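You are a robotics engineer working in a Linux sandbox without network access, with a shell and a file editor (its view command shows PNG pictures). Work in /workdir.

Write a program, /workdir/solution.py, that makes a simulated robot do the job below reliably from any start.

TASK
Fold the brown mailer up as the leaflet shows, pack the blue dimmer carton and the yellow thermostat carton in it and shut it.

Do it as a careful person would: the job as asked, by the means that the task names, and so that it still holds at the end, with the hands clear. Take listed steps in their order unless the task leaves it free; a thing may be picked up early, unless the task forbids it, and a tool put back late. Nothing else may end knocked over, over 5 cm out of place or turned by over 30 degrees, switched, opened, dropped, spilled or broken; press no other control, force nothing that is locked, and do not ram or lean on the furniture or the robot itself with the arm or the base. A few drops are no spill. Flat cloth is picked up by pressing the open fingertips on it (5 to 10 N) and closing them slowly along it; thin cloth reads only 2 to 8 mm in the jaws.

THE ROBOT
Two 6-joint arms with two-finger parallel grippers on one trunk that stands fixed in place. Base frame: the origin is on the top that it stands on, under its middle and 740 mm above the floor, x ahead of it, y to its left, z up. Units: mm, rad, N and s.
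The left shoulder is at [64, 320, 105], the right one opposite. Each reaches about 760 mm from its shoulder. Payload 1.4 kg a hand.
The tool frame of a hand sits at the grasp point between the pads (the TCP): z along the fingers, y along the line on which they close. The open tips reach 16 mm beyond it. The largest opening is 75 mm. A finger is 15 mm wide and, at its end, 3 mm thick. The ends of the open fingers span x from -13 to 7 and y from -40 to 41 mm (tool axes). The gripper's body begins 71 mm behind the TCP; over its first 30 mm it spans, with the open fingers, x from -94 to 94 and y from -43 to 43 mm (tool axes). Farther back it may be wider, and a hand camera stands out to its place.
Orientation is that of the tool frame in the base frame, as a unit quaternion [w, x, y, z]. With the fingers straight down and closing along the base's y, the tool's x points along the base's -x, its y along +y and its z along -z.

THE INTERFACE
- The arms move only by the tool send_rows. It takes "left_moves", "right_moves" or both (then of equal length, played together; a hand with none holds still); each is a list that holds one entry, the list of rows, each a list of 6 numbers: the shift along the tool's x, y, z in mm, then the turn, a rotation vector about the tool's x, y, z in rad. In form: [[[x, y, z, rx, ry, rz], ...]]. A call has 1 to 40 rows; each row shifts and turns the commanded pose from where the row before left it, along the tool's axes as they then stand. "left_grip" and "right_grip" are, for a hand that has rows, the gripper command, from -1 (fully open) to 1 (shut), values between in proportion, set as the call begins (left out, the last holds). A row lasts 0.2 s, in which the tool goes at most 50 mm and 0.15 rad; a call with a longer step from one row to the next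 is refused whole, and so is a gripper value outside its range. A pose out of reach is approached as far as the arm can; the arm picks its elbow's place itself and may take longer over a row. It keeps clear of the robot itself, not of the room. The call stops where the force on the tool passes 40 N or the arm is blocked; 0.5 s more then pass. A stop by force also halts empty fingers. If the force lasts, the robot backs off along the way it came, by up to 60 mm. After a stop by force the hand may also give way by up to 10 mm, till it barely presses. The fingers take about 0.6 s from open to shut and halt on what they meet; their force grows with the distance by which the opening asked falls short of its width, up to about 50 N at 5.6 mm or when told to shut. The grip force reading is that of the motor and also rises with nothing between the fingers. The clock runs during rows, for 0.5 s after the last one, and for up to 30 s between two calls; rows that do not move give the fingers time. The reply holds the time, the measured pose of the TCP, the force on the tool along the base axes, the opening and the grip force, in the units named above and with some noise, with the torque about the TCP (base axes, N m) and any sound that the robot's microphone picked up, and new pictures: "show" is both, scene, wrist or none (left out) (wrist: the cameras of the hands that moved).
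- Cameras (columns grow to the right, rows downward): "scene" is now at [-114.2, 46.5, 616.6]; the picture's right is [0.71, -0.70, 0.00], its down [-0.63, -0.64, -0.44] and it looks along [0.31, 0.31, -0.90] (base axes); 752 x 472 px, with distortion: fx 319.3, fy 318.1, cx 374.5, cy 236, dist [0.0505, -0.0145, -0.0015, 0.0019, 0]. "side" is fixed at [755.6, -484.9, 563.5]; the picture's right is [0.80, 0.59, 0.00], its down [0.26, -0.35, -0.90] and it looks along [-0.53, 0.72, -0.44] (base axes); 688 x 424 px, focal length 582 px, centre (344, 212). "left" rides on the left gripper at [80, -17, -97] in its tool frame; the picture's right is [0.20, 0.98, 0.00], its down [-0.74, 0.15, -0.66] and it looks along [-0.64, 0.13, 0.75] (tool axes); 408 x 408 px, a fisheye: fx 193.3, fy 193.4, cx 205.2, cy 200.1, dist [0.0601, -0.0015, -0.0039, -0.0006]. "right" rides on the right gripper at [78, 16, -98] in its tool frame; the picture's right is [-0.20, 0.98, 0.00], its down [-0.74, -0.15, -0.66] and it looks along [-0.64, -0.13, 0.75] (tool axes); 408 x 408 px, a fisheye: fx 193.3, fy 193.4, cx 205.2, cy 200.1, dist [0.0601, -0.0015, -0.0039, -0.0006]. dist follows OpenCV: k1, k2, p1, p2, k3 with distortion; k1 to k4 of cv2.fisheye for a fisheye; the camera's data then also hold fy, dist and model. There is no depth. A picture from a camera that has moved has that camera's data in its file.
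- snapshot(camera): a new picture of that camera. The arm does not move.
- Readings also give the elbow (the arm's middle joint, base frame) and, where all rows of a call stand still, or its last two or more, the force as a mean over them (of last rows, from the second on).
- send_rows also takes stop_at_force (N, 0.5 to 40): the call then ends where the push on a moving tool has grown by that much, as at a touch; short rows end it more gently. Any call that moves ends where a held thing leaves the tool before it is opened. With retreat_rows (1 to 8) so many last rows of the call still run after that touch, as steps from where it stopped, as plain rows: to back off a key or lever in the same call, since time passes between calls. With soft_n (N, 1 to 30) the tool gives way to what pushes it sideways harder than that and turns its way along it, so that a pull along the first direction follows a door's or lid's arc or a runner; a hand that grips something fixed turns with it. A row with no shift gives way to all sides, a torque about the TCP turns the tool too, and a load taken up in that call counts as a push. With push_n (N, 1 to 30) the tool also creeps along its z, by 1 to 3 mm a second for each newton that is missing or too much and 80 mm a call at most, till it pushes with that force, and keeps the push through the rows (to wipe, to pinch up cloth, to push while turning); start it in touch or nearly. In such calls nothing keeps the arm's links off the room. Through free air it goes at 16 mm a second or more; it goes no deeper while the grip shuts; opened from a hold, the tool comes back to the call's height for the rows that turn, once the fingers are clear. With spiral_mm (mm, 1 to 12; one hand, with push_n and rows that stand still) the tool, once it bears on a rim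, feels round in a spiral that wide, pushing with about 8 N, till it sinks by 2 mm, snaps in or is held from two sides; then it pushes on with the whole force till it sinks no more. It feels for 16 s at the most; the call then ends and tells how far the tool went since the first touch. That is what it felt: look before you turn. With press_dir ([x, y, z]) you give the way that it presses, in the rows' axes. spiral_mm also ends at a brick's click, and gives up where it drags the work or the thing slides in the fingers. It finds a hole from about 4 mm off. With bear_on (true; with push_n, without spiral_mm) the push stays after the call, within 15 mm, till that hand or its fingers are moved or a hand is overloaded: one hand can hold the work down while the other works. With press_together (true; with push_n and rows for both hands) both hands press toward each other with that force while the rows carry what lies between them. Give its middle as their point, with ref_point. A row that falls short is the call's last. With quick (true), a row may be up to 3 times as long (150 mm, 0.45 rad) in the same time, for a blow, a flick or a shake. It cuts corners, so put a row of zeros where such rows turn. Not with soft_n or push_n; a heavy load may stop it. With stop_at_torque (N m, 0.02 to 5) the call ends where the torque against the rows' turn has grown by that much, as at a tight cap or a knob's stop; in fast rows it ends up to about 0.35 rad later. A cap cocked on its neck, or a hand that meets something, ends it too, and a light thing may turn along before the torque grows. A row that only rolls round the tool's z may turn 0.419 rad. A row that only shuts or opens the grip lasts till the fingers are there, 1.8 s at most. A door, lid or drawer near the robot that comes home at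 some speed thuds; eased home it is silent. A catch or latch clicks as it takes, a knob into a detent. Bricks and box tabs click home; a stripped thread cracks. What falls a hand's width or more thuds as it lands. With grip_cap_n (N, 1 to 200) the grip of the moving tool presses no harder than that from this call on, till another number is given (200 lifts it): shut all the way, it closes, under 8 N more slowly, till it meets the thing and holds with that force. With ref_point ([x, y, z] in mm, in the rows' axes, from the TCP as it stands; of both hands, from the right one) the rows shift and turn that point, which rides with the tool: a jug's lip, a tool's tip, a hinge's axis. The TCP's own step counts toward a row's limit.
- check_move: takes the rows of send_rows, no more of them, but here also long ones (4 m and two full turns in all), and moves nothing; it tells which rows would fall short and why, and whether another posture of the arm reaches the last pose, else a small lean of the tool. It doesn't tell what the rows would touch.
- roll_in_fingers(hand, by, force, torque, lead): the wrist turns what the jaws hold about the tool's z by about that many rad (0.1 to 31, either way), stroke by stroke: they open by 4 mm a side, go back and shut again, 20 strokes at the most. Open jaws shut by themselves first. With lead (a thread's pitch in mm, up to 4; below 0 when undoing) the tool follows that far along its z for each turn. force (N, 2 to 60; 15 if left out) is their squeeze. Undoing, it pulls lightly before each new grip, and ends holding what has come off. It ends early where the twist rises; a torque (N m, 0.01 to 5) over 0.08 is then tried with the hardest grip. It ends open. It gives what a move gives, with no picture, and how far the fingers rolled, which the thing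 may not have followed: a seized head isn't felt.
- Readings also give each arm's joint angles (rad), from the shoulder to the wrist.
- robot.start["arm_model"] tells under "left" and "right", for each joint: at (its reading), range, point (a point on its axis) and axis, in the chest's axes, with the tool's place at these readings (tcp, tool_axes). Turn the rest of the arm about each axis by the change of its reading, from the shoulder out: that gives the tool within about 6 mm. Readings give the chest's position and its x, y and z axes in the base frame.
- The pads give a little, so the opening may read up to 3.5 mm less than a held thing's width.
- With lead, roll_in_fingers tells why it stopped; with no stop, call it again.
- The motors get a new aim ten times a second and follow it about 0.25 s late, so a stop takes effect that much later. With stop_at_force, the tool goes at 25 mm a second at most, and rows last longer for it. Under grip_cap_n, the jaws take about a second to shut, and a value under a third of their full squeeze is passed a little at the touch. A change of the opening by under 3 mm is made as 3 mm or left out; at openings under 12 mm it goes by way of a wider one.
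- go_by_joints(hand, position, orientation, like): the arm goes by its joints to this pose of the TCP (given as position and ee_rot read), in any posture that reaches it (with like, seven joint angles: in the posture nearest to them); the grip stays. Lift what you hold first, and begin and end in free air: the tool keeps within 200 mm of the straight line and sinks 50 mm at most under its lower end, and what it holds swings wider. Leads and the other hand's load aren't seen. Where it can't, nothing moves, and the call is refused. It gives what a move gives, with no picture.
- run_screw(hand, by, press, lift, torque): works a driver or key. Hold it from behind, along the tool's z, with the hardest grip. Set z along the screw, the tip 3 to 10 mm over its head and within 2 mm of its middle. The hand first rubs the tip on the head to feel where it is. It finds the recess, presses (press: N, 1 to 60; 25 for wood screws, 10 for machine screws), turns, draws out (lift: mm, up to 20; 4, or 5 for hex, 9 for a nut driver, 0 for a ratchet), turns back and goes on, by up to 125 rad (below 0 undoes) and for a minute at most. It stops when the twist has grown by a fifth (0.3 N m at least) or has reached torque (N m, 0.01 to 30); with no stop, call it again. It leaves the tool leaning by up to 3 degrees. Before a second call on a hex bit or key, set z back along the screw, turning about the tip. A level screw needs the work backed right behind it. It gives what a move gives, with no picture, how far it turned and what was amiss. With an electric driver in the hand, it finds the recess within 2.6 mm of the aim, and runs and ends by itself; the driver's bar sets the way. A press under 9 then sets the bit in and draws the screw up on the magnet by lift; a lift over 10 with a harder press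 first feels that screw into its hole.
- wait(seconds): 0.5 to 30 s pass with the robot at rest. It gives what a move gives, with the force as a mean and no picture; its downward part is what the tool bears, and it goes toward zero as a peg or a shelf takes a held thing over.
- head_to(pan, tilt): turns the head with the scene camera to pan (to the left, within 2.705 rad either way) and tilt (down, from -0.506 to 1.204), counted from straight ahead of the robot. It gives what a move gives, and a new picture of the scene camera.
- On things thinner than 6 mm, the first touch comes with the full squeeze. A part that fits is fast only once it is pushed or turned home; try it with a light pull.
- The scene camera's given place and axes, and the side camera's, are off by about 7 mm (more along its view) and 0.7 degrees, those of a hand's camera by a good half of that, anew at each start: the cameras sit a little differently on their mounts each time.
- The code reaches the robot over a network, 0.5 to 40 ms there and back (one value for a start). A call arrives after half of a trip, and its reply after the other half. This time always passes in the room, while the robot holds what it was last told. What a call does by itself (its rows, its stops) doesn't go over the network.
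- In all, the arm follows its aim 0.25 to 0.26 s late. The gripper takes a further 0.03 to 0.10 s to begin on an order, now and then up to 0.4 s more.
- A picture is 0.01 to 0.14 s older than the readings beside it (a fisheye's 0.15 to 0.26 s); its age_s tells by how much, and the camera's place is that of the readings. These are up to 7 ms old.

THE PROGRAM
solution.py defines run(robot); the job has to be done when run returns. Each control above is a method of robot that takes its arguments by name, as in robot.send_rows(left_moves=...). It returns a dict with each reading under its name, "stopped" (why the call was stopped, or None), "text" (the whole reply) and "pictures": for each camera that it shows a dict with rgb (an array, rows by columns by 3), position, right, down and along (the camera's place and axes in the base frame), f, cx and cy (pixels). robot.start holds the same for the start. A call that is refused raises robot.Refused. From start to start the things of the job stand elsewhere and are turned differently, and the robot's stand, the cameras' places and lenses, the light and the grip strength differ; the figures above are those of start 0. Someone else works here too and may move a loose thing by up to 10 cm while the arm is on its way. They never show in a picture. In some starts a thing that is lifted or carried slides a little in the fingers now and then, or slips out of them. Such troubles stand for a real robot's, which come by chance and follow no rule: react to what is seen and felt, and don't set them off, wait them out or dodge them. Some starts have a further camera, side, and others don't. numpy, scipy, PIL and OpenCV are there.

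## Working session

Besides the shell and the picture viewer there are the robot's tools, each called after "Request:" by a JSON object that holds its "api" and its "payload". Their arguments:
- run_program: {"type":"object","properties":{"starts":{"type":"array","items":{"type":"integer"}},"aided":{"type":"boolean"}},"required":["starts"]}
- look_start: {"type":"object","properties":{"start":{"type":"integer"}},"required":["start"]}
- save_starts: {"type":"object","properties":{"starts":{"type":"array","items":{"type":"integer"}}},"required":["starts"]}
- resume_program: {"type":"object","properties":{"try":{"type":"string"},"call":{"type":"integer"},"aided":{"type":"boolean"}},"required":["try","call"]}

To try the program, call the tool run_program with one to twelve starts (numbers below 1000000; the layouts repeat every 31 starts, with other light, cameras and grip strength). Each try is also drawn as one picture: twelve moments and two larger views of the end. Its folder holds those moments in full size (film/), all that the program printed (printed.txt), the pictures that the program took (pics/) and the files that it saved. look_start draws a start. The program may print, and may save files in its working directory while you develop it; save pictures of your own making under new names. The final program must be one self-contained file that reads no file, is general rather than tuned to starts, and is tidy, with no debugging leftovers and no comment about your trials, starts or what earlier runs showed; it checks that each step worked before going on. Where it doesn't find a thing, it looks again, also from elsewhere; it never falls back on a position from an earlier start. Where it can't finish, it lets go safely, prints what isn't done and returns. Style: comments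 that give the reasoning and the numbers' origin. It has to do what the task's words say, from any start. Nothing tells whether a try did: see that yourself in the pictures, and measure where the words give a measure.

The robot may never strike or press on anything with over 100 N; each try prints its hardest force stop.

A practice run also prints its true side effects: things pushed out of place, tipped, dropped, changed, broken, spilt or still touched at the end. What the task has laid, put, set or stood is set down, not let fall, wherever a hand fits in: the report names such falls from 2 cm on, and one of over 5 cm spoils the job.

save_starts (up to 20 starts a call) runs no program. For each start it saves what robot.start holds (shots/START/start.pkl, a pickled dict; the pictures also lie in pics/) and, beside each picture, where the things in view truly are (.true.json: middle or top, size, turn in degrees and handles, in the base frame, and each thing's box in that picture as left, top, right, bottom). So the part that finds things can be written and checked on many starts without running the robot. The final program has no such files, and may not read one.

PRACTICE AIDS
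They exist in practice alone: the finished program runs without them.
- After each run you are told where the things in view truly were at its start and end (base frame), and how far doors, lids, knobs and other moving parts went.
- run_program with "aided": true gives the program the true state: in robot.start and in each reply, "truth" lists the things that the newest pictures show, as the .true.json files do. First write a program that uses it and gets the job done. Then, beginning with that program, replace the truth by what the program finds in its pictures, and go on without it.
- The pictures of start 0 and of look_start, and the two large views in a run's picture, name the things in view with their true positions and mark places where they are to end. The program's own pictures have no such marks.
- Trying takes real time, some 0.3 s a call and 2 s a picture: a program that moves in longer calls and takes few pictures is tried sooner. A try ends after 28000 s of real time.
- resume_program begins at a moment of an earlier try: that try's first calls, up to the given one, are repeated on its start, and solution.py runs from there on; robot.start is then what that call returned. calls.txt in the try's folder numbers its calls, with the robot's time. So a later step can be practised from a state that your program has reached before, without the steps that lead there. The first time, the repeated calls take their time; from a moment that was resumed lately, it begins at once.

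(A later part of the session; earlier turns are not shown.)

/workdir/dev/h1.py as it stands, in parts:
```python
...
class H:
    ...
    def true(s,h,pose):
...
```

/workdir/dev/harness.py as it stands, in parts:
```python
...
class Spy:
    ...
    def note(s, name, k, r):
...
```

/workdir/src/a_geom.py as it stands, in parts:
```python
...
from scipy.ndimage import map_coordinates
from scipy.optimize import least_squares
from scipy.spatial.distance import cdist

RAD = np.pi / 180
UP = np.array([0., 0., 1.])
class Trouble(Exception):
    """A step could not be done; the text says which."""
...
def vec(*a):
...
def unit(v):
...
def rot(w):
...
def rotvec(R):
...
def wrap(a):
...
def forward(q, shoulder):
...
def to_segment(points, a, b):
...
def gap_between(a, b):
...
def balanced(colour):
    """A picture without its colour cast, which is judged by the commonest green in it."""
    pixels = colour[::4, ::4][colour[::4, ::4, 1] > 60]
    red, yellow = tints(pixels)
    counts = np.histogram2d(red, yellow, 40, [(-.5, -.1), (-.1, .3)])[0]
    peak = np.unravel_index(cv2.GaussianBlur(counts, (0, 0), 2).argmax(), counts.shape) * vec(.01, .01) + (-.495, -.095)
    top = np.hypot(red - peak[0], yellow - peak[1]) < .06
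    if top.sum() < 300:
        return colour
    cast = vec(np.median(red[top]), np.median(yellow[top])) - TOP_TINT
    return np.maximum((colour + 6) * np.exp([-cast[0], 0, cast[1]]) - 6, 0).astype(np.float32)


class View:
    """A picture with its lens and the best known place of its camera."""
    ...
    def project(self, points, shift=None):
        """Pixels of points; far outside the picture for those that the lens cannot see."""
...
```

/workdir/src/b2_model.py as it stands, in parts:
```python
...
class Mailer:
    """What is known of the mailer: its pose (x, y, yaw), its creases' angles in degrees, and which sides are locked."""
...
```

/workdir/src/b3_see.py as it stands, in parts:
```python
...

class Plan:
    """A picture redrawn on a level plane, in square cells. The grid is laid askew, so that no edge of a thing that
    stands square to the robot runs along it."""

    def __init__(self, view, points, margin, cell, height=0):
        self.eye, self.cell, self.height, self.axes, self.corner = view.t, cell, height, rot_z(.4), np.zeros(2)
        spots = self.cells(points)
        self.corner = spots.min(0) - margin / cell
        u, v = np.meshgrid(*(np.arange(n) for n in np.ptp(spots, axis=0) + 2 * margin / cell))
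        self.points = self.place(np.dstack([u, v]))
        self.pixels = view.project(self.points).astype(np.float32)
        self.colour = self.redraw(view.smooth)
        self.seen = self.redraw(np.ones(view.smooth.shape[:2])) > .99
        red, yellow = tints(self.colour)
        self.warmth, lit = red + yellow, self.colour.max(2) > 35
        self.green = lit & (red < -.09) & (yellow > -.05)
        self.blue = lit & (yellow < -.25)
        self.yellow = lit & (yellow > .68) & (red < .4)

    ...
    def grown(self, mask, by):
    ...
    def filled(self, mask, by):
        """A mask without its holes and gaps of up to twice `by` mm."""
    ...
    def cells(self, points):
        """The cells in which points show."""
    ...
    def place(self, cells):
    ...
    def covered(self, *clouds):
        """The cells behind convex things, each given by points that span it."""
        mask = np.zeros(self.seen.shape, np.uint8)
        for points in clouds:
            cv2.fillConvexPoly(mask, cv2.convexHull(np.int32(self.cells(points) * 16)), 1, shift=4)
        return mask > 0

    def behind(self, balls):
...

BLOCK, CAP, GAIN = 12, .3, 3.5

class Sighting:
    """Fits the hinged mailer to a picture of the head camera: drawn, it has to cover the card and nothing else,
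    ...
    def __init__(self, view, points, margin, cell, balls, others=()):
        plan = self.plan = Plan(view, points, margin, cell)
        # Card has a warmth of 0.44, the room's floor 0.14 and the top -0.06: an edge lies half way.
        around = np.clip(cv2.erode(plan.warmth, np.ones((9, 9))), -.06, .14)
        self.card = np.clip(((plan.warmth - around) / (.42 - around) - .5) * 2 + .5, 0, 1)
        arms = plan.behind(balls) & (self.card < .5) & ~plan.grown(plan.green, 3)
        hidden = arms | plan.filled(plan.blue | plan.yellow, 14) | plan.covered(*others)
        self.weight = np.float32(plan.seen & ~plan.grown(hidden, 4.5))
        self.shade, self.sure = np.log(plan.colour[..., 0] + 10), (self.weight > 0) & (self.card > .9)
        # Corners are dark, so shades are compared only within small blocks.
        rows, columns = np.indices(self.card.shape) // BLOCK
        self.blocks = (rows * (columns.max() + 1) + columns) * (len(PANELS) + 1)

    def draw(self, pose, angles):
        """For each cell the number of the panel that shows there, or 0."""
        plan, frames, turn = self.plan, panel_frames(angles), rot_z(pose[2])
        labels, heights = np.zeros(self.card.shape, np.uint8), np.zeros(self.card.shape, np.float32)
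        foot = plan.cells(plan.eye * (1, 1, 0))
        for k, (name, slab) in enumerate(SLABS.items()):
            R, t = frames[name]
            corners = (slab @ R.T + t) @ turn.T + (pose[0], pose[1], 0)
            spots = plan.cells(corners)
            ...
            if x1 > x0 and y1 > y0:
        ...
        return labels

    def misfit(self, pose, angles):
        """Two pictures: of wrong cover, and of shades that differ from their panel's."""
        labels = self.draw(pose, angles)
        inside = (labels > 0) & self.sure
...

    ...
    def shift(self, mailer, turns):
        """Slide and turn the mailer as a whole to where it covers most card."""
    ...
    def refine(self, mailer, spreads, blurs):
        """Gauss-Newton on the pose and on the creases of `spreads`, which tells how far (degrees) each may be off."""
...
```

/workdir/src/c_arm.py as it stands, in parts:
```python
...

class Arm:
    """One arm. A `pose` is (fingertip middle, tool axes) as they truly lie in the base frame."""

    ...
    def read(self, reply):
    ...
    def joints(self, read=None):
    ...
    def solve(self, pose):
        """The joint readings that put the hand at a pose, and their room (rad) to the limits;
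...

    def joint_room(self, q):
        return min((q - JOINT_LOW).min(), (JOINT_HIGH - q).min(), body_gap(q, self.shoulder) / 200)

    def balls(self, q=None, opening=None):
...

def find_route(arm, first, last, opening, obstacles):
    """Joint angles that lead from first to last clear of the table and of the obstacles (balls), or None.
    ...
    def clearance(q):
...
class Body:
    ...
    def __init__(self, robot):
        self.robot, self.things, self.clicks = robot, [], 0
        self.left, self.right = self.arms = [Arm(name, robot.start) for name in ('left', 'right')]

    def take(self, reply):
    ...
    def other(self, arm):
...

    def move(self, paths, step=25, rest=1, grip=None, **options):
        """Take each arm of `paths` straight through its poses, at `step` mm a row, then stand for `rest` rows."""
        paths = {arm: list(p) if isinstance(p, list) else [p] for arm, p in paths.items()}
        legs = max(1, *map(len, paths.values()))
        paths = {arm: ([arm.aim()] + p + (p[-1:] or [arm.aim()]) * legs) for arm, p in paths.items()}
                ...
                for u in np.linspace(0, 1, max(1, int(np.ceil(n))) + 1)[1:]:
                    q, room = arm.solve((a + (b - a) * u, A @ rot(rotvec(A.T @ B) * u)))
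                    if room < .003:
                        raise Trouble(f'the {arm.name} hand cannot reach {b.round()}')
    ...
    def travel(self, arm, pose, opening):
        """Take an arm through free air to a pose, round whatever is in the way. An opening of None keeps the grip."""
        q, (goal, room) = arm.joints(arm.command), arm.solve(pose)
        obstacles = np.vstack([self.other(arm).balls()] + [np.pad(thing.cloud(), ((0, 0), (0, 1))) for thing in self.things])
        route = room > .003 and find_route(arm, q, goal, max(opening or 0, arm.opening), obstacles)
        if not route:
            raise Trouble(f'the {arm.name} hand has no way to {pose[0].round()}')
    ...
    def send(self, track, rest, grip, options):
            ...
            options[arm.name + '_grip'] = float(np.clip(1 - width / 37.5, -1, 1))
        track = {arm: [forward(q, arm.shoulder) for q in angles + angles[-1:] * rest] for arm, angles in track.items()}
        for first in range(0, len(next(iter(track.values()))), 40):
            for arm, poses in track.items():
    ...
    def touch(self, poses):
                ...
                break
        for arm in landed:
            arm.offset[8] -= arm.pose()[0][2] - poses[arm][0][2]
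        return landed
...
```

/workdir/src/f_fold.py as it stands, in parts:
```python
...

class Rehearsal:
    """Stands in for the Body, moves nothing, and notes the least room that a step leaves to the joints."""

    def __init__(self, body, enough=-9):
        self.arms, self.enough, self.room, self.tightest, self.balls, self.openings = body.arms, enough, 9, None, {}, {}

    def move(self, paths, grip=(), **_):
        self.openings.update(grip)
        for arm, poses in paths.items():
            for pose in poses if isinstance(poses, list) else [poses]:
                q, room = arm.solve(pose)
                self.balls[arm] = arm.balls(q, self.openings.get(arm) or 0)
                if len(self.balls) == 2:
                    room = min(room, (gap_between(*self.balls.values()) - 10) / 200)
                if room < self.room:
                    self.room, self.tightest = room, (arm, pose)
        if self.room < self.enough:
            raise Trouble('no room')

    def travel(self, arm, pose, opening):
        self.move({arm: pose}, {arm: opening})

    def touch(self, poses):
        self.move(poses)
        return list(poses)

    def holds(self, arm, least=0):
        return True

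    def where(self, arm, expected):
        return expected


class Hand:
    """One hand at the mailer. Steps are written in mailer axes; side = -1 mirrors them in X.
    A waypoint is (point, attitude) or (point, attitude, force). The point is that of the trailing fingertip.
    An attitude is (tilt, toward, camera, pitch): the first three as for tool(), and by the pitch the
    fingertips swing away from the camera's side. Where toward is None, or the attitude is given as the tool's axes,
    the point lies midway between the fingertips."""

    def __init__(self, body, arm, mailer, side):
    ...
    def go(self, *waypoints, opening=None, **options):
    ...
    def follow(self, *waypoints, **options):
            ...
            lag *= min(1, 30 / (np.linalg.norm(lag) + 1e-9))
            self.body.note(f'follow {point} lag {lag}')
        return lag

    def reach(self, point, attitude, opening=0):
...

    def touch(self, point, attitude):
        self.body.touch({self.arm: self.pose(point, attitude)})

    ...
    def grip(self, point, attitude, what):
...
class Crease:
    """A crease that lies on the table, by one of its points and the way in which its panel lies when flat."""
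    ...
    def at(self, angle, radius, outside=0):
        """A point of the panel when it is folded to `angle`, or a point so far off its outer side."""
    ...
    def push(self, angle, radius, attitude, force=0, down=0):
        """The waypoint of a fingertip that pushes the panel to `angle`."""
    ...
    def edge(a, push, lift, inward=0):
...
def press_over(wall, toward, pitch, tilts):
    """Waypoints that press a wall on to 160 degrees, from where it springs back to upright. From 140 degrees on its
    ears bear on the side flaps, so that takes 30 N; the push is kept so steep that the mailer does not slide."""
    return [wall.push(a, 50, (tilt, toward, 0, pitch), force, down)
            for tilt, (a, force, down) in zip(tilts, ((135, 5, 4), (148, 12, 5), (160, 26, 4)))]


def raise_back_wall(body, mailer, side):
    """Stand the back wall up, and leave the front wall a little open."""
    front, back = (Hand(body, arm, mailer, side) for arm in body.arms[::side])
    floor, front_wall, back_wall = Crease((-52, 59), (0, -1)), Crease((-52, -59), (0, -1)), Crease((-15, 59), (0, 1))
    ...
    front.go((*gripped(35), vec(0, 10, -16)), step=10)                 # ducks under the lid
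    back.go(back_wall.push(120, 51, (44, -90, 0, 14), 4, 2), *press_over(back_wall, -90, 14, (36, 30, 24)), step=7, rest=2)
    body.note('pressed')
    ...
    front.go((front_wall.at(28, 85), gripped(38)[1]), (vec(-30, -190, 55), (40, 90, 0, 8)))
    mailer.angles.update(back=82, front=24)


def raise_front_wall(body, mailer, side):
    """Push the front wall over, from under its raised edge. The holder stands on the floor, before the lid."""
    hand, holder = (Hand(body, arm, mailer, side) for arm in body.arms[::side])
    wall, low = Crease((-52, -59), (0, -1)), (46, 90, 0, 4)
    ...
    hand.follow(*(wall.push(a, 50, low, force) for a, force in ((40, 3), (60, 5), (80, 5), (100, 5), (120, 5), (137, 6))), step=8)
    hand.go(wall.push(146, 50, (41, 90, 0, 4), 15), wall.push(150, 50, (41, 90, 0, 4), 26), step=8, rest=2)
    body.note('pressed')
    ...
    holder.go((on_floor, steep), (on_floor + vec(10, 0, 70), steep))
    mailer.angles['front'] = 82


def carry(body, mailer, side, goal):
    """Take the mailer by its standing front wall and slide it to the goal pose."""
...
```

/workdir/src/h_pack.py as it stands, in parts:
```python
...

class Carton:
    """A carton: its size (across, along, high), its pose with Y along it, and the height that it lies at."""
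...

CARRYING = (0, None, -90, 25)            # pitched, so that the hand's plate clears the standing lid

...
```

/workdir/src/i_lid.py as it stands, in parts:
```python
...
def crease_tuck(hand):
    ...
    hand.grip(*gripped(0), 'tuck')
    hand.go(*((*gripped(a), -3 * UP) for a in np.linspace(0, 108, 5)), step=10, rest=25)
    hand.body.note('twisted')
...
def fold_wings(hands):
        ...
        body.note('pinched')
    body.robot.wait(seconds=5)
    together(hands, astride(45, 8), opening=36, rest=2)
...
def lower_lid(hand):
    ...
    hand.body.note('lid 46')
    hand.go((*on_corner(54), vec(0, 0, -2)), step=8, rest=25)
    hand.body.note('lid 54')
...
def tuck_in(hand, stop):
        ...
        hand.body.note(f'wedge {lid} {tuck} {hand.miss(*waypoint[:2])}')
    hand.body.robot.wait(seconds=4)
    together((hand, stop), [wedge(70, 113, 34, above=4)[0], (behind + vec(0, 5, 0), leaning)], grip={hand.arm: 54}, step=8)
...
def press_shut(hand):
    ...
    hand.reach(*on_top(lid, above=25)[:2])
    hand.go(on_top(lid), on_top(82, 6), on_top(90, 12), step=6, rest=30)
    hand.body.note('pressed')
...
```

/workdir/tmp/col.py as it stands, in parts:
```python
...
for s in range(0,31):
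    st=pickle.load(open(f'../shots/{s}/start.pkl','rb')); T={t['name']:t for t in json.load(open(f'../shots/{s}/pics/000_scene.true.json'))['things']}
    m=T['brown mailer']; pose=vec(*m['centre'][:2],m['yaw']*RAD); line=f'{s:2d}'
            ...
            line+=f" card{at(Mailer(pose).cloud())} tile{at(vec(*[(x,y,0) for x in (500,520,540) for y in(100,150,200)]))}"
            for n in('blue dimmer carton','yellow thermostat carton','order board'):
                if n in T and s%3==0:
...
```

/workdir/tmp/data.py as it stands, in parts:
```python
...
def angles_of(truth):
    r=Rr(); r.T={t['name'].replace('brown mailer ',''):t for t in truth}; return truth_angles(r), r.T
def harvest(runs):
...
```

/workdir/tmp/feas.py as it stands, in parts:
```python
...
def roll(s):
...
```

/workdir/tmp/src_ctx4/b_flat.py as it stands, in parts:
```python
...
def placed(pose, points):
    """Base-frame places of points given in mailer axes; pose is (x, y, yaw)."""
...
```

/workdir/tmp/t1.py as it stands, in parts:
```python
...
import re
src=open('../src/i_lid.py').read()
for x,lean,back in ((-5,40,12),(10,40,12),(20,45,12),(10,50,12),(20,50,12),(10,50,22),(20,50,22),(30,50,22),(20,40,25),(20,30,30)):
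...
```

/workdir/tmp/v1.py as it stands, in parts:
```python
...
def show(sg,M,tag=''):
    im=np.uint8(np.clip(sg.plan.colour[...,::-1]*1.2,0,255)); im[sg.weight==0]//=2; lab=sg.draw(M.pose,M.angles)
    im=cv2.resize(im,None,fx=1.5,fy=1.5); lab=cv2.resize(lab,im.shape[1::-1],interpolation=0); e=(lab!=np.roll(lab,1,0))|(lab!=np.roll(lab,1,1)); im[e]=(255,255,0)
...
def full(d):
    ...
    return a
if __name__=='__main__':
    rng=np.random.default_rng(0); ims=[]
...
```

```bash
cd /workdir; cat > src/b4_room.py <<'E'


# ------------------------------------------------------------------ the table and what else stands on it

MAST = np.c_[np.linspace((25, 0, 0), (-181, 0, 612), 24), np.full(24, 32)]                 # as balls
FEET = np.array([(60, y + dy, 0, 55) for y in (-300, 300) for dy in (-70, 0, 70)], float)   # the arms' base plates
WORK = vec(300, 0, 0)                    # where both hands can work on the box


def patches(mask, least):
    """The connected parts of a mask that have at least so many cells."""
    _, labels, stats, _ = cv2.connectedComponentsWithStats(np.uint8(mask))
    return [labels == k for k in np.argsort(-stats[1:, 4]) + 1 if stats[k, 4] >= least]


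def columns(points, heights):
    return np.array([(x, y, z) for x, y, _ in points for z in heights]).reshape(-1, 3)


class Room:
    """The table's outline, the low things on it (the board) and the tall ones (the leaflet), from the head's pictures."""

    def __init__(self, views, balls, blank):
        plans = [Plan(view, vec([-500, -950, 0], [-500, 950, 0], [850, -950, 0], [850, 950, 0]), 0, 7) for view in views]
        plan, green = plans[0], np.any([p.green & p.seen for p in plans], 0)
        green = np.any(patches(green, 150), 0)
        if not green.any():
            raise Trouble('the table cannot be seen')
        self.outline = cv2.boxPoints(cv2.minAreaRect(np.float32(plan.points[green][:, :2])))

        open_to = [p.seen & ~p.behind(np.vstack([balls, MAST, FEET])) for p in plans]
        things = np.any(open_to, 0) & ~green & ~plan.grown(Sighting.cover(plan, blank), 7)
        things &= ~plan.grown(~plan.covered(np.pad(self.outline, ((0, 0), (0, 1)))), 14)
        coloured = np.any([free & ((p.warmth > .3) | p.blue) for p, free in zip(plans, open_to)], 0)
        low = plan.filled(~plan.filled(~(things & coloured), 7), 14)
        tall = np.any([things & False] + patches(~plan.filled(~(things & ~low), 21), 300), 0)
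        self.patches = [plan.points[patch] for patch in patches(low, 20)]
        points = [columns(patch[::2], (8,)) for patch in self.patches]
        # There is no depth, so a tall thing is taken to fill all that it hides, up to 360 mm.
        rims = cv2.findContours(np.uint8(tall), cv2.RETR_EXTERNAL, cv2.CHAIN_APPROX_NONE)[0]
        points += [columns(plan.place(rim[::4, 0]), range(0, 361, 30)) for rim in rims]
        # A wall may stand past any edge of the table but the one that the robot works at.
        for a, b in zip(self.outline, np.roll(self.outline, 1, 0)):
            a, b = vec(*a, 0), vec(*b, 0)
            if to_segment(WORK[None], a, b)[0] > 220:
                out = unit((a + b)[:2] / 2 - self.outline.mean(0))
                points.append(columns(np.linspace(a, b, int(np.linalg.norm(b - a) / 40)) + vec(*out, 0) * 15, range(0, 481, 40)))
        points = np.vstack(points)
        self.points = points[np.hypot(points[:, 0] - 150, abs(points[:, 1]) - 200) < 700]

    def cloud(self):
        return self.points

    def support(self, points):
        """How far (mm) the least of the points lies within the table's edge."""
        return min(cv2.pointPolygonTest(self.outline, (float(x), float(y)), True) for x, y, _ in points)

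    def on_board(self, point):
        return any(cv2.pointPolygonTest(cv2.convexHull(np.float32(patch[:, :2])), tuple(map(float, point[:2])), True) > 0
                   for patch in self.patches)


def find_blank(views, balls):
    """The flat blank, from the picture that shows it best."""
    found = []
    for view in views:
        blank = Mailer((200, 0, 0))
        Sighting(view, blank.cloud(), 420, 6, balls).shift(blank, range(0, 360, 4))
        sighting = Sighting(view, blank.cloud(), 50, 2, balls)
        sighting.refine(blank, {}, (4, 3, 2, 1.5))
        doubt, shown = sighting.doubt(blank)
        found.append((shown - 5 * doubt, blank))
    score, blank = max(found, key=lambda pair: pair[0])
    return blank if score > .4 else None


class Carton:
    """A carton: its size as it lies (across, along, high), its pose with Y along it, and the height that it lies at."""

    def __init__(self, colour, name, size, berth):
        self.colour, self.name, self.berth = colour, f'{colour} {name} carton', berth
        self.flat = self.size = vec(*size)
        self.pose, self.foot, self.set_down = None, 0, False

    def cloud(self):
        box = np.mgrid[-.5:.5:4j, -.5:.5:5j, 0:1:2j].reshape(3, -1).T
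        return np.zeros((0, 3)) if self.pose is None else placed(self.pose, box * self.size + self.foot * UP)

    def find(self, view, area, foot, hidden):
        """Look for the carton within an area. `foot` gives the height of what lies under a point,
        `hidden` the cells of a plan in which something stands before it. Tells whether it was found."""
        plan = Plan(view, area, 0, 4, 20)
        for patch in patches(plan.filled(getattr(plan, self.colour), 12) & plan.covered(area), 35)[:3]:
            middle = plan.points[patch].mean(0)
            near = Plan(view, [middle], 90, 1, 20)
            mask = near.filled(getattr(near, self.colour), 14)
            known = near.seen & (mask | ~hidden(near))
            fits = []
            for size in (self.flat, self.flat[::-1]):             # it may have been knocked on to its side
                corners = np.mgrid[-.5:.5:2j, -.5:.5:2j, 0:1:2j].reshape(3, -1).T * size + foot(middle) * UP

                def wrong(x):
                    drawn = near.covered(placed((x[0], x[1], x[2] / 40), corners))
                    return ((drawn != mask) & known).sum() / drawn.sum() + .25 * (drawn & ~known).sum() / drawn.sum()

                x = min((vec(*middle[:2], yaw * 40) for yaw in np.arange(0, np.pi, .2)), key=wrong)
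                fit = minimize(wrong, x, method='Nelder-Mead', options={'initial_simplex': x + np.eye(4, 3) * 8, 'xatol': .3})
                fits.append((fit.fun + .06 * len(fits), fit.x / (1, 1, 40), size))
            misfit, pose, size = min(fits, key=lambda fit: fit[0])
            self.misfit = misfit
            if misfit < .3:
                self.pose, self.size, self.foot = pose, size, foot(middle)
                return True
        return False
E
python3 - <<'E'
p='/workdir/src/b4_room.py'; s=open(p).read()
s=s.replace("Sighting.cover(plan, blank)","plan.draw(blank.pose, blank.angles) > 0"); open(p,'w').write(s)
p='/workdir/src/b3_see.py'; s=open(p).read()
a=s.index("    def draw("); b=s.index("    def misfit(")
d=s[a:b]; s=s[:a]+s[b:]
d=d.replace("plan, frames, turn = self.plan, panel_frames","frames, turn = panel_frames").replace("plan.","self.").replace("self.card.shape","self.seen.shape").replace("number of the panel","number of the mailer's panel")
a=s.index("SLABS = "); b=s.index("BLOCK, CAP"); slabs=s[a:b]; s=s[:a].rstrip()+'\n\n'+d.rstrip()+'\n\n\n'+s[b:]
s=s.replace("class Plan:",slabs+"class Plan:").replace("self.draw(","self.plan.draw(")
s=s.replace("self.blue = lit & (yellow < -.25)","self.blue = lit & (yellow < -.22) & (red < -.17)")
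open(p,'w').write(s)
p='/workdir/src/a_geom.py'; s=open(p).read()
s=s.replace("import least_squares","import least_squares, minimize").replace("from scipy.spatial.distance","from scipy.spatial import cKDTree\nfrom scipy.spatial.distance"); open(p,'w').write(s)
p='/workdir/src/h_pack.py'; s=open(p).read()
a=s.index("class Carton"); b=s.index("CARRYING ="); open(p,'w').write(s[:a]+s[b:])
E
./b.sh x8; sed -i 's/sg.draw(/sg.plan.draw(/' tmp/v1.py; cat > tmp/r1.py <<'E'
from data import *
import json,time
from multiprocessing import Pool
def one(s):
    st=pickle.load(open(f'../shots/{s}/start.pkl','rb')); T={t['name']:t for t in json.load(open(f'../shots/{s}/pics/000_scene.true.json'))['things']}
    v=View(st['pictures']['scene']); balls=np.vstack([Arm(n,st).balls() for n in('left','right')]); t0=time.time()
    M=find_blank([v],balls); m=T['brown mailer']; e=M.pose-vec(*m['centre'][:2],m['yaw']*RAD); line=f'{s} blank {e[:2]} {wrap(e[2])/RAD:.1f}'
    room=Room([v],balls,M); C=[Carton('blue','dimmer',(50,75,22),27),Carton('yellow','thermostat',(42,62,18),-35)]
    for c in C:
        ok=c.find(v,np.pad(room.outline,((0,0),(0,1))),lambda p:8*room.on_board(p),lambda plan:plan.behind(balls)); t=T[c.name]
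        line+=f" {c.colour} {(c.pose[:2]-t['centre'][:2]).round()} {wrap(2*(c.pose[2]-t['yaw']*RAD))/2/RAD:.0f} w{c.size[0]:.0f} f{c.foot} {c.misfit:.2f}" if ok else f" {c.colour} NO {getattr(c,'misfit',0):.2f}"
    res=5.5; xs=np.arange(750,-450,-res); ys=np.arange(880,-700,-res); G=np.stack(list(np.meshgrid(xs,ys,indexing='ij'))+[np.zeros((len(xs),len(ys)))],-1)
    px=lambda p:(int((880-p[1])/res),int((750-p[0])/res)); uv=v.project(G).astype(np.float32); im=cv2.remap(np.uint8(np.clip(v.smooth[...,::-1],0,255)),uv[...,0],uv[...,1],1)
    cv2.polylines(im,[np.int32([px(p) for p in room.outline])],True,(255,255,0))
    for p in room.points: cv2.circle(im,px(p),1 if p[2]>20 else 0,(0,0,255) if p[2]>20 else (255,0,255),-1)
    cv2.putText(im,str(s),(5,20),0,.7,(0,255,255),2)
    return line+f' {time.time()-t0:.1f}s n{len(room.points)}',im
if __name__=='__main__':
    with Pool(2) as p: R=p.map(one,range(31))
    for l,_ in R: print(l)
    ims=[i for _,i in R]; ims+=[ims[0]*0]*4; cv2.imwrite('s.png',np.vstack([np.hstack(ims[i:i+7]) for i in range(0,35,7)]))
E
cd tmp; export OMP_NUM_THREADS=1 OPENBLAS_NUM_THREADS=1; python3 r1.py | sed 's/  */ /g'
```

```text
0 blank [-21.5 2.8] 0.8 blue NO 0.00 yellow [-22. 2.] -88 w42 f0 0.06 0.4s n1473
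1 blank [12.7 3.3] -0.1 blue [13. 9.] -86 w50 f8 0.28 yellow [12. 7.] 88 w42 f8 0.19 0.4s n1385
2 blank [-5.7 1.5] 0.5 blue [-7. 1.] 84 w50 f8 0.17 yellow [-6. -1.] 89 w42 f8 0.03 0.4s n2581
3 blank [-3.6 -2. ] 0.0 blue [-6. -0.] 89 w50 f8 0.20 yellow [-5. 1.] -90 w42 f8 0.06 0.4s n1082
4 blank [-2.9 -9.2] -0.9 blue [ -7. -15.] 90 w22 f8 0.27 yellow [ 1. -8.] 89 w42 f8 0.18 0.4s n967
5 blank [ 4.7 -2. ] 0.2 blue NO 0.31 yellow [ 5. -4.] 89 w42 f8 0.17 0.4s n1544
6 blank [ 5.4 -4. ] -0.2 blue [ 7. -1.] 86 w50 f8 0.23 yellow [6. 1.] -90 w42 f8 0.07 0.4s n1271
7 blank [ -0.7 -10.4] -1.0 blue [ 7. -5.] 88 w50 f8 0.23 yellow [ 2. -4.] 90 w42 f8 0.16 0.4s n996
8 blank [-3.3 10.4] 1.0 blue [-16. 10.] -85 w50 f8 0.23 yellow NO 0.00 0.4s n1172
9 blank [-1.4 5.1] 0.5 blue [-4. 17.] -88 w50 f8 0.22 yellow [-3. 15.] 89 w42 f8 0.14 0.4s n1701
10 blank [-1.7 2.5] -0.3 blue [-4. 9.] 84 w50 f8 0.18 yellow [-1. 8.] 89 w42 f8 0.04 0.4s n1657
11 blank [-5.2 -3.9] 0.3 blue [ -5. -12.] 83 w50 f8 0.26 yellow [-4. -9.] 90 w42 f8 0.15 0.4s n1264
12 blank [-6. 11.2] 0.0 blue NO 0.32 yellow [-9. 3.] -88 w42 f8 0.06 0.4s n1036
13 blank [-8.5 5.5] -0.1 blue [-5. 1.] 88 w50 f8 0.29 yellow [-4. 2.] 88 w42 f8 0.12 0.4s n998
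14 blank [7.8 3.8] -0.0 blue [ 9. 12.] 86 w50 f8 0.28 yellow [10. 10.] 90 w42 f8 0.04 0.4s n1596
15 blank [-4.2 3.2] 0.2 blue [-4. 5.] 83 w50 f8 0.17 yellow [-5. 3.] 88 w42 f8 0.04 0.4s n944
16 blank [ 4.7 -4.2] 0.1 blue [3. 5.] -86 w50 f8 0.25 yellow [4. 4.] 89 w42 f8 0.14 0.4s n1899
17 blank [-10.3 -6.8] 0.2 blue NO 0.33 yellow [ -6. -13.] 89 w42 f0 0.15 0.4s n1728
18 blank [ 5.3 -11.3] -0.6 blue [ 6. -13.] 90 w50 f8 0.25 yellow [ 6. -14.] 89 w42 f8 0.04 0.4s n1803
19 blank [-9.9 -2.7] -0.1 blue [-9. -3.] 86 w50 f8 0.27 yellow [-5. 2.] 89 w42 f0 0.15 0.4s n943
20 blank [ 0. -8.1] -0.3 blue NO 0.31 yellow [ 1. -4.] 90 w42 f8 0.06 0.4s n1619
21 blank [7.7 0.4] 0.1 blue [8. 6.] 84 w50 f8 0.26 yellow [9. 4.] -90 w42 f8 0.14 0.4s n977
22 blank [8.9 2.4] 0.5 blue [12. 2.] -89 w50 f8 0.16 yellow [12. 1.] -89 w42 f8 0.04 0.5s n2205
23 blank [ 2. -2.] 0.8 blue NO 0.30 yellow [ 3. -4.] -89 w42 f8 0.16 0.4s n941
24 blank [5.3 0.9] -0.4 blue [ 7. -1.] 89 w50 f8 0.23 yellow [7. 1.] -86 w42 f8 0.08 0.4s n1583
25 blank [-9.3 -1.2] 0.7 blue [-12. 0.] 85 w50 f8 0.28 yellow [-12. -0.] -89 w42 f8 0.15 0.4s n1506
26 blank [13.3 2.2] 0.1 blue [17. 15.] 89 w50 f0 0.07 yellow [ 9. 11.] -90 w42 f8 0.04 0.4s n1193
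27 blank [-5. 4.4] 0.3 blue [-5. 2.] -83 w50 f8 0.28 yellow [-5. 2.] 89 w42 f8 0.17 0.4s n921
28 blank [-7.5 -1. ] 0.7 blue [-7. -7.] -80 w50 f8 0.20 yellow [-8. -6.] -90 w42 f8 0.06 0.4s n1788
29 blank [-7.9 2. ] -0.8 blue [-4. 1.] 86 w50 f8 0.27 yellow [0. 7.] 90 w42 f0 0.15 0.4s n838
30 blank [7.1 0.4] 0.3 blue [ 0. -1.] 86 w50 f8 0.28 yellow [ 2. -3.] 90 w42 f8 0.06 0.5s n836
```

View /workdir/tmp/s.png

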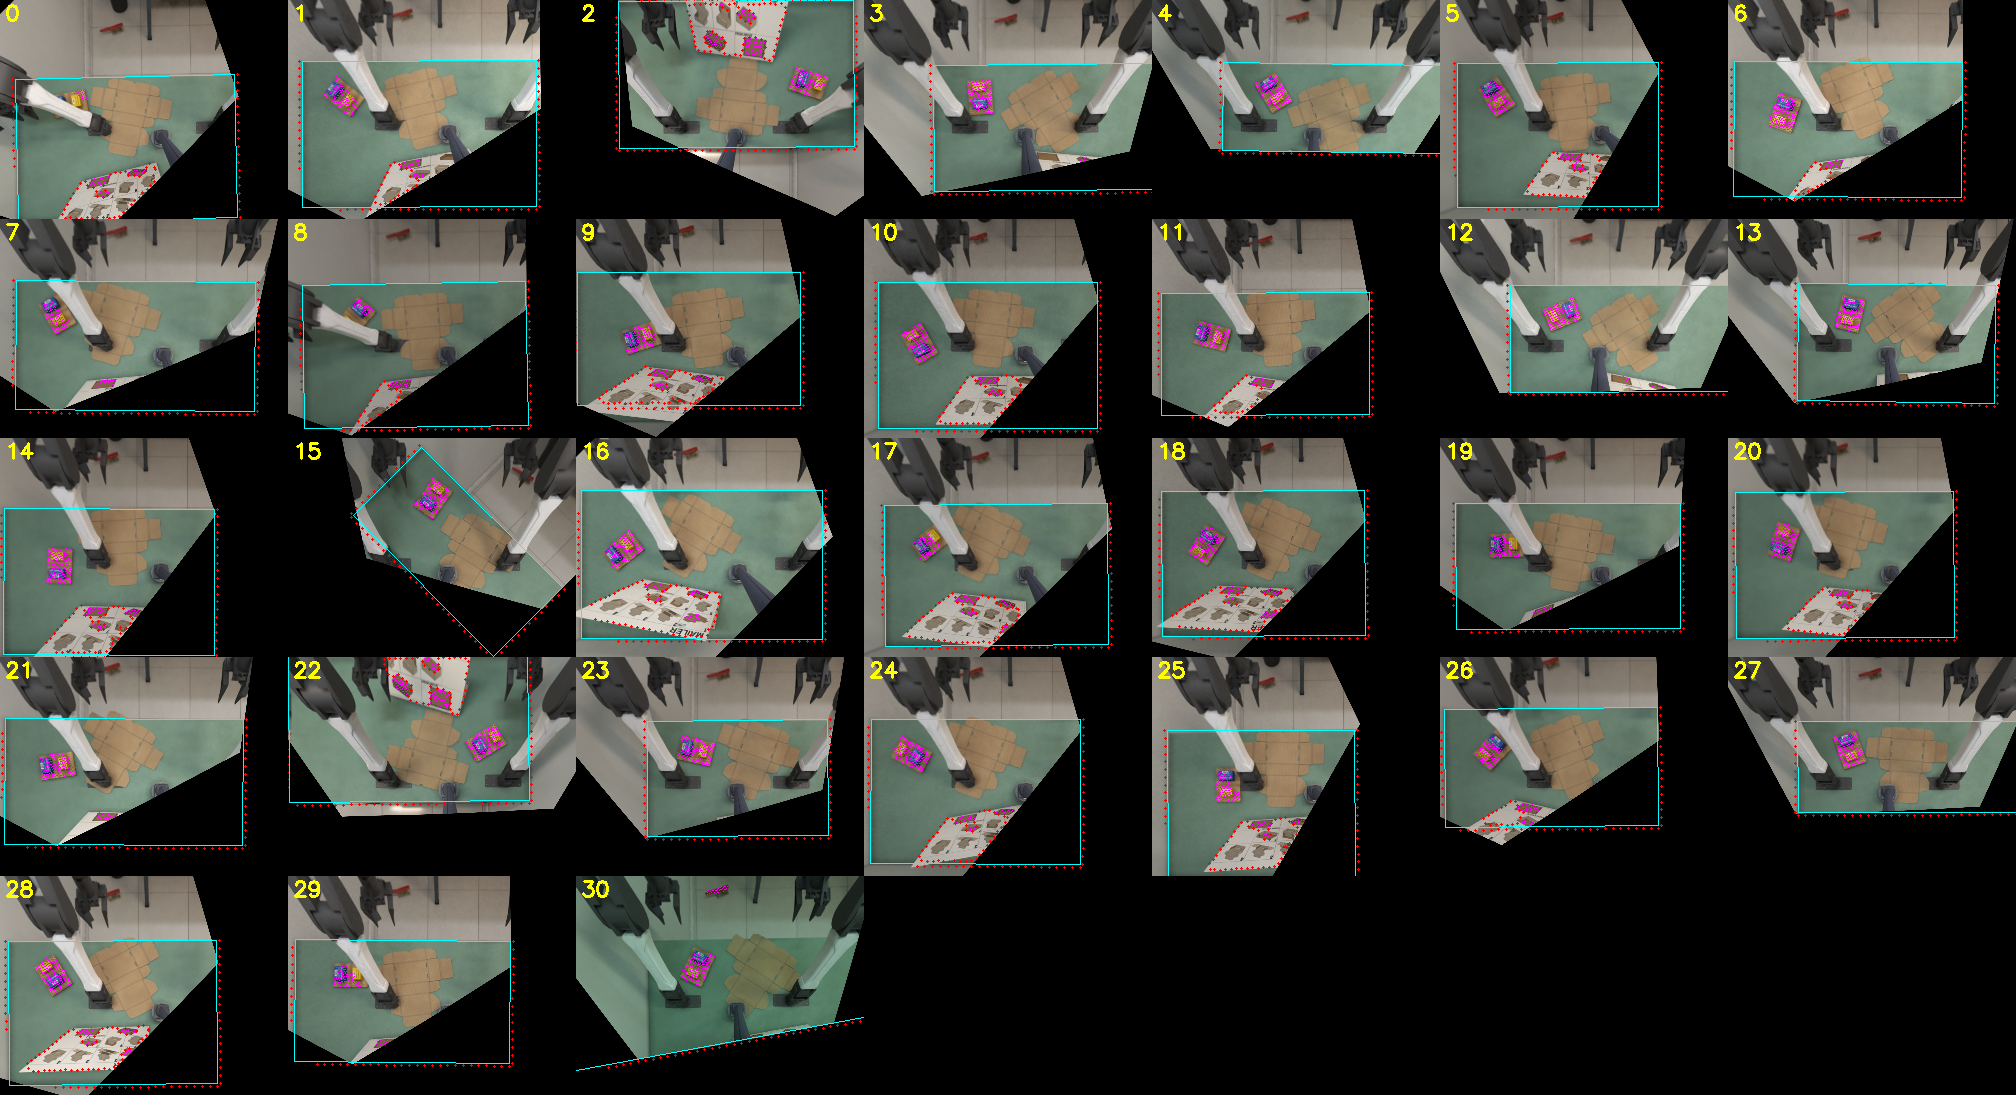

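```bash
cd /workdir; python3 - <<'E'
def sub(p,*pairs):
    s=open(p).read()
    for a,b in pairs:
        assert a in s,(p,a); s=s.replace(a,b)
    open(p,'w').write(s)
sub('src/a_geom.py',("""    counts = np.histogram2d(red, yellow, 40,""","""    red, yellow = red[yellow - red > .2], yellow[yellow - red > .2]      # grey stays under that in any cast
    counts = np.histogram2d(red, yellow, 40,"""))
sub('src/b4_room.py',("""            mask = near.filled(getattr(near, self.colour), 14)
""","""            # The print is white, and in places runs nearly from edge to edge.
            mask = near.covered(*(near.points[part] for part in patches(near.filled(getattr(near, self.colour), 8), 300)[:1]))
"""))
sub('src/c_arm.py',("""    def joint_room(self, q):""","""    def nearest(self, pose):
        \"\"\"The joint readings for a pose. Where the joints lack room for it, the fingertips keep their place and
        the hand leans as little as will do; that lean (rad) is given too.\"\"\"
        point, R = pose
        lean = np.zeros(3)
        for _ in range(6):
            q, room = self.solve((point, rot(lean) @ R))
            if room > .02 or np.linalg.norm(lean) > MOST_LEAN:
                break
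            slope = vec(*(self.solve((point, rot(lean + e) @ R))[1] - room for e in np.eye(3) * .01)) / .01
            lean += slope * (.03 - room) / (slope @ slope + 1e-3)
        return q, np.linalg.norm(lean) if room > .02 else np.inf

    def joint_room(self, q):"""),
("class Arm:","MOST_LEAN = 20 * RAD\n\n\nclass Arm:"),
("""                    q, room = arm.solve((a + (b - a) * u, A @ rot(rotvec(A.T @ B) * u)))
                    if room < .003:""","""                    q, lean = arm.nearest((a + (b - a) * u, A @ rot(rotvec(A.T @ B) * u)))
                    if lean > MOST_LEAN:"""),
("""        paths = {arm: list(p) if isinstance(p, list) else [p] for arm, p in paths.items()}
""","""        check, self.last_look = self.last_look, None
        if check:
            check()
        paths = {arm: list(p) if isinstance(p, list) else [p] for arm, p in paths.items()}
"""),
("""        self.robot, self.things, self.clicks = robot, [], 0
""","""        self.robot, self.things, self.clicks = robot, [], 0
        self.last_look = None                  # is called once, when the hands have travelled and are about to touch
"""),
("""        q, (goal, room) = arm.joints(arm.command), arm.solve(pose)
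        obstacles = np.vstack([self.other(arm).balls()] + [np.pad(thing.cloud(), ((0, 0), (0, 1))) for thing in self.things])
        route = room > .003 and find_route(arm, q, goal, max(opening or 0, arm.opening), obstacles)
""","""        q, (goal, lean) = arm.joints(arm.command), arm.nearest(pose)
        obstacles = np.vstack([self.other(arm).balls(), as_balls(self.things)])
        route = lean < MOST_LEAN and find_route(arm, q, goal, max(opening or 0, arm.opening), obstacles)
"""),
("def find_route(","""def as_balls(things):
    return np.pad(np.vstack([thing.cloud() for thing in things]), ((0, 0), (0, 1)))


def too_long(a, b):
    return np.linalg.norm(b[0] - a[0]) > 48 or np.linalg.norm(rotvec(a[1].T @ b[1])) > .145


def find_route("""),
("""        track = {arm: [forward(q, arm.shoulder) for q in angles + angles[-1:] * rest] for arm, angles in track.items()}
""","""        track = {arm: [arm.command] + [forward(q, arm.shoulder) for q in angles + angles[-1:] * rest] for arm, angles in track.items()}
        k = 1
        while k < len(next(iter(track.values()))):
            if any(too_long(*poses[k - 1:k + 1]) for poses in track.values()):
                for poses in track.values():
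                    (a, A), (b, B) = poses[k - 1:k + 1]
                    poses.insert(k, ((a + b) / 2, A @ rot(rotvec(A.T @ B) / 2)))
            else:
                k += 1
"""),
("for first in range(0, len(next(iter(track.values()))), 40):","for first in range(1, k, 40):"),
("""    def move(self, paths, step=25""","""    def balls(self):
        return np.vstack([arm.balls() for arm in self.arms])

    def wait(self, seconds):
        self.take(self.robot.wait(seconds=seconds))

    def move(self, paths, step=25"""),
("""    def touch(self, poses):
        \"\"\"Lower hands till they bear on what should lie right under them at `poses`, and correct the arms'
        heights by it: pictures fix the height only to 4 mm, more than the card is thick.\"\"\"
""","""    def touch(self, poses, known=True):
        \"\"\"Lower hands till they bear on what should lie right under them at `poses`. Where its height is known, correct
        the arms' heights by it: pictures fix the height only to 4 mm, more than the card is thick.\"\"\"
"""),("        for arm in landed:\n","        for arm in landed if known else ():\n"))
s=open('src/f_fold.py').read(); a=s.index('class Rehearsal:'); b=s.index('class Hand:')
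s=s[:a]+'''class Rehearsal:
    """Stands in for the Body, moves nothing, and notes the worst strain of a step: 0 if it can be done as written,
    and 1 if a hand has to lean by 12 degrees or about grazes the other arm or one of the obstacles."""

    def __init__(self, body, obstacles, limit):
        self.arms, self.obstacles, self.limit = body.arms, obstacles, limit
        self.strain, self.clicks, self.places, self.openings = 0, 0, {}, {}

    def move(self, paths, grip=(), **_):
        self.openings.update(grip)
        paths = {arm: poses if isinstance(poses, list) else [poses] for arm, poses in paths.items()}
        for poses in zip(*paths.values()):
            for arm, pose in zip(paths, poses):
                q, lean = arm.nearest(pose)
                balls = self.places[arm] = arm.balls(q, self.openings.get(arm) or 0)
                self.note_strain(lean / (12 * RAD), arm, pose, 'lean')
                self.note_strain(1 - (self.obstacles.query(balls[:, :3], distance_upper_bound=70)[0] - balls[:, 3]).min() / 20, arm, pose, 'thing')
            if len(self.places) == 2:
                self.note_strain((5 - gap_between(*self.places.values())) / 20, arm, pose, 'arms')

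    def note_strain(self, strain, *why):
        if strain > self.strain: self.why = why
        self.strain = max(self.strain, strain)
        if strain > self.limit:
            raise Trouble('no room')

    def travel(self, arm, pose, opening):
        self.move({arm: pose}, {arm: opening})

    def touch(self, poses, known=True):
        self.move(poses)

    def wait(self, seconds):
        pass

    def holds(self, arm, least=0):
        return True

    def where(self, arm, expected):
        return expected


'''+s[b:]
s=s.replace('''    def touch(self, point, attitude):
        self.body.touch({self.arm: self.pose(point, attitude)})''','''    def touch(self, point, attitude, known=True):
        self.body.touch({self.arm: self.pose(point, attitude)}, known)''')
s=s.replace("            self.body.note(f'follow {point} lag {lag}')\n","")
s=s.replace("((135, 5, 4), (148, 12, 5), (160, 26, 4))","((135, 5, 4), (146, 12, 5), (155, 24, 4))").replace("on to 160 degrees","on to 155 degrees")
s=s.replace("*press_over(back_wall, -90, 14, (36, 30, 24)), step=7, rest=2)","*press_over(back_wall, -90, 14, (36, 30, 26)), step=7, rest=SET)")
s=s.replace("wall.push(150, 50, (41, 90, 0, 4), 26), step=8, rest=2)","wall.push(150, 50, (41, 90, 0, 4), 26), step=8, rest=SET)")
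s=s.replace("back=82, front=24","back=88, front=24").replace("mailer.angles['front'] = 82","mailer.angles['front'] = 88")
s=s.replace("class Rehearsal:","SET = 25      # rows: held for 5 s, a crease comes to rest at 0.6 of the angle that it was bent to\n\n\nclass Rehearsal:")
s=s.replace('''def raise_back_wall(body, mailer, side):
    """Stand the back wall up, and leave the front wall a little open."""
''','''def lid_side(mailer):
    """The walls are raised with the lid to the robot's right (1) or to its left (-1)."""
    return 1 if np.cos(mailer.pose[2]) < 0 else -1


def raise_back_wall(body, mailer):
    """Stand the back wall up, and leave the front wall a little open."""
    side = lid_side(mailer)
''').replace("def raise_front_wall(body, mailer, side):","def raise_front_wall(body, mailer):").replace("""    hand, holder = (Hand(body""","""    side = lid_side(mailer)
    hand, holder = (Hand(body""")
a=s.index('def carry(')
s=s[:a]+'''def carry(body, mailer, way, arm, side, x):
    """Take the mailer by its standing front wall and slide it through the poses of a way."""
    hand, wall, angle = Hand(body, arm, mailer, side), Crease((x, -59), (0, -1)), min(mailer.angles['front'], 90)
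    attitude = (90 - angle, 90, 0, 15)
    hand.reach(wall.at(angle, 90, 25), attitude, 50)
    hand.go((wall.at(angle, 35, 25), attitude), step=15, rest=0)
    hand.grip(wall.at(angle, 35), attitude, 'front wall')
    path = []
    for mailer.pose in way:
        path.append(hand.pose(wall.at(angle, 35) + 2 * UP, attitude))
    body.move({hand.arm: path}, step=15)
    hand.go((wall.at(angle, 34, 20), attitude), opening=40, rest=2)
    hand.go((wall.at(angle, 90, 20), attitude))
'''
open('src/f_fold.py','w').write(s)
sub('src/i_lid.py',("hand.body.robot.wait(seconds=4)","hand.body.wait(4)"),("body.robot.wait(seconds=5)","body.wait(5)"),("step=10, rest=25)","step=10, rest=SET)"),("step=8, rest=25)","step=8, rest=SET)"),("step=6, rest=30)","step=6, rest=SET)"))
E
./b.sh x8; cd tmp; export OMP_NUM_THREADS=1 OPENBLAS_NUM_THREADS=1; python3 r1.py | sed 's/  */ /g' | cut -d' ' -f1,6- | awk 'NR%3==1 || /NO/'; cd ..; cat runs/044_start8/out.txt | cut -c1-210 | head -14; python3 -c "
import pickle; print(pickle.load(open('runs/039_start8/state58.pkl','rb'))['m'])"; grep -n "drawn\|gripped\|round" runs/053_start8/out.txt runs/052_start8/out.txt | cut -c1-230 | head
```

```text
0 blue NO 0.00 yellow [-22. 3.] -88 w42 f0 0.03 0.6s n1473
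3 0.0 blue [-6. -0.] 89 w50 f8 0.18 yellow [-5. 1.] 90 w42 f8 0.05 0.4s n1082
6 ] -0.2 blue [ 7. -0.] 86 w50 f8 0.11 yellow [7. 1.] 89 w42 f8 0.08 0.4s n1271
8 blue [-12. 8.] -88 w50 f8 0.12 yellow NO 0.00 0.4s n1172
9 blue [-4. 17.] -87 w50 f8 0.11 yellow [-3. 15.] -89 w42 f8 0.04 0.4s n1701
12 blue [-11. 5.] -89 w50 f8 0.19 yellow [-9. 3.] -89 w42 f8 0.05 0.4s n1036
15 blue [-4. 4.] 84 w50 f8 0.15 yellow [-5. 4.] 89 w42 f8 0.04 0.4s n944
18 -0.6 blue [ 5. -12.] -89 w50 f8 0.14 yellow [ 6. -14.] 89 w42 f8 0.04 0.4s n1803
21 blue [9. 6.] 84 w50 f8 0.15 yellow [9. 4.] -89 w42 f8 0.04 0.4s n977
24 blue [ 5. -1.] 89 w50 f8 0.20 yellow [8. 1.] -86 w42 f8 0.08 0.4s n1583
27 blue [-6. 2.] -86 w50 f8 0.16 yellow [-4. 2.] 90 w42 f8 0.03 0.4s n921
30 blue [ 1. -1.] 87 w50 f8 0.17 yellow [ 1. -2.] -90 w42 f8 0.02 0.4s n992
68 lifted True 1: l [ 41.8 -89.7 122.6] e[ 16.4 -59.5  -3. ] F[ -0.4 -10.7   5. ] w0 r [19.3 80.3  1.6] e[-23.8  -8.9  36.9] F[ 0.6  5.  25.1] w0 | M[292.0, -31.0] -164.0 t39 bw=38 fw=9 row=4
72 under: l [ 43.5 -61.6 100.4] e[ 4.  -6.8 -8. ] F[-1.  -1.9 -0.6] w50 r [19.6 84.3  1.7] e[-23.7  -9.   37. ] F[-0.7  3.4 24.5] w0 | M[291.0, -27.0] -164.0 t32 bw=32 fw=3 row=2
77 twisted: l [ 44.4 -52.1  30.3] e[ 5.6 -8.3 12. ] F[ 0.4 -3.2  3.7] w2 r [ -1.3 311.5  84.1] e[-1.5  0.6 -0.9] F[ 1.2 -2.   0.3] w0 | M[289.0, -17.0] -164.0 t0 bw=8 fw=108
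79 held: l [ 39.3 -85.8  15.2] e[-25.4  52.   53.8] F[-0.3  2.6 10.7] w2 r [  4.6 309.3  84.1] e[-1.5  0.6 -0.9] F[ 2.  -1.7 -0.7] w0 | M[290.0, -19.0] -163.0 t0 bw=8 fw=41
82 under: l [ 39.6 -84.9  15.1] e[-25.4  51.8  53.7] F[-0.9  2.2 11.9] w2 r [ 14.5 197.4 128. ] e[ 0.1  2.6 -3.4] F[-1.4  2.3  0.5] w50 | M[290.0, -18.0] -163.0 t11 bw=17 fw=52 l=3 row=2
89 pushed: l [ 42.3 -80.7  13.7] e[-19.9  49.4  52.3] F[ 0.1 -0.6 11.9] w2 r [23.  46.7 31.1] e[-2.1  4.2 -2.9] F[-0.2  2.8 -0.6] w0 | M[289.0, -9.0] -161.0 t22 bw=54 fw=63 low=2 l=8 row=2
93 released: l [ 43.1 -94.   71.3] e[ 2.9 -1.1 -1.6] F[ 4.8  0.1 -4.1] w45 r [ 34.  128.6  31.1] e[-1.7  3.9 -2.9] F[ 0.5  1.4 -1.2] w0 | M[270.0, 72.0] -160.0 t0 bw=44 fw=54 l=10 tf=-15
95 pressed: l [ 47.1 -18.9  71.4] e[ 3.  -0.7 -1.5] F[ 0.6  0.7 -1.2] w45 r [ 46.1 199.7   0.6] e[-28.4  -9.8  33.7] F[ 1.1  7.3 21.1] w0 | M[248.0, 141.0] -163.0 t0 bw=42 fw=53 l=10 tf=-15
98 done: l [ 46.7 -19.8  71.6] e[ 2.9 -0.8 -1.3] F[-0.2  0.1 -0.9] w45 r [ 26.9 377.   49.6] e[-0.7 -1.4 -0.4] F[ 5.7 -5.5 -0.2] w0 | M[248.0, 141.0] -162.0 t0 bw=36 fw=53 l=9 tf=-15
STATE 99
EXC travel:544 < reach:796 < raise_front_wall:928 < ex:1082 Trouble('the right hand has no way to [173. 227.  59.]')
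calls 99 t 207.4 cpu 0
[289.         -18.          -2.86233997]
runs/053_start8/out.txt:6:243 round ears: l [-96.3   3.2  20.5] e[ 0.1 -2.7  2.7] F[ 0.5 -0.   0.4] w44 | M[292.0, -1.0] -90.0 t0 bw=81 fw=81 lbe=74 lfe=80 rfe=78 riw=13 row=10 rwt=34
runs/053_start8/out.txt:7:246 gripped: l [-93.7   3.5  17.8] e[-0.6 -3.1  0.4] F[-3.4 -2.4 -0.7] w16 | M[292.0, -3.0] -90.0 t0 bw=81 fw=81 lbe=81 lfe=81 rfe=78 riw=13 row=10 rwt=34
runs/053_start8/out.txt:8:248 drawn: l [-96.1   4.7  14.9] e[-0.1 -2.2  3.5] F[1.6 1.6 2.8] w3 | M[295.0, -6.0] -88.0 t0 bw=81 fw=81 lbe=86 lfe=85 rfe=78 riw=13 row=10 rwt=34
runs/053_start8/out.txt:9:250 drawn: l [-96.    4.2  13.1] e[-0.  -1.7  7.7] F[0.8 0.2 6.3] w3 | M[296.0, -6.0] -88.0 t0 bw=82 fw=82 lbe=86 lfe=86 rfe=78 riw=13 row=10 rwt=34
runs/053_start8/out.txt:10:252 drawn: l [-95.3   5.5   7.5] e[ 0.6 -0.5  8.1] F[0.8 0.  4.1] w3 | M[296.0, -6.0] -88.0 t0 bw=87 fw=88 lbe=87 lfe=87 rfe=78 riw=13 row=10 rwt=34
runs/052_start8/out.txt:4:228 drawn: l [-77.2  18.   55.6] e[25.2 23.9 43.6] F[-0.7  0.6 13.4] w58 | M[287.0, -1.0] -89.0 t4 bw=65 fw=81 lbe=74 lfe=80 riw=13 row=20 rwt=34
runs/052_start8/out.txt:5:230 drawn: l [-76.6  18.5  55.8] e[26.  24.7 47.6] F[-1.9 -0.9 16.8] w42 | M[287.0, -1.0] -89.0 t0 bw=68 fw=81 lbe=72 lfe=80 riw=13 row=20 rwt=34
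runs/052_start8/out.txt:6:232 drawn: l [-77.7   2.8  52.4] e[24.9  9.1 47.1] F[-1.5 -2.9 17.6] w28 | M[287.0, -1.0] -89.0 t0 bw=90 fw=81 lbe=65 lfe=80 riw=13 row=10 rwt=34
```

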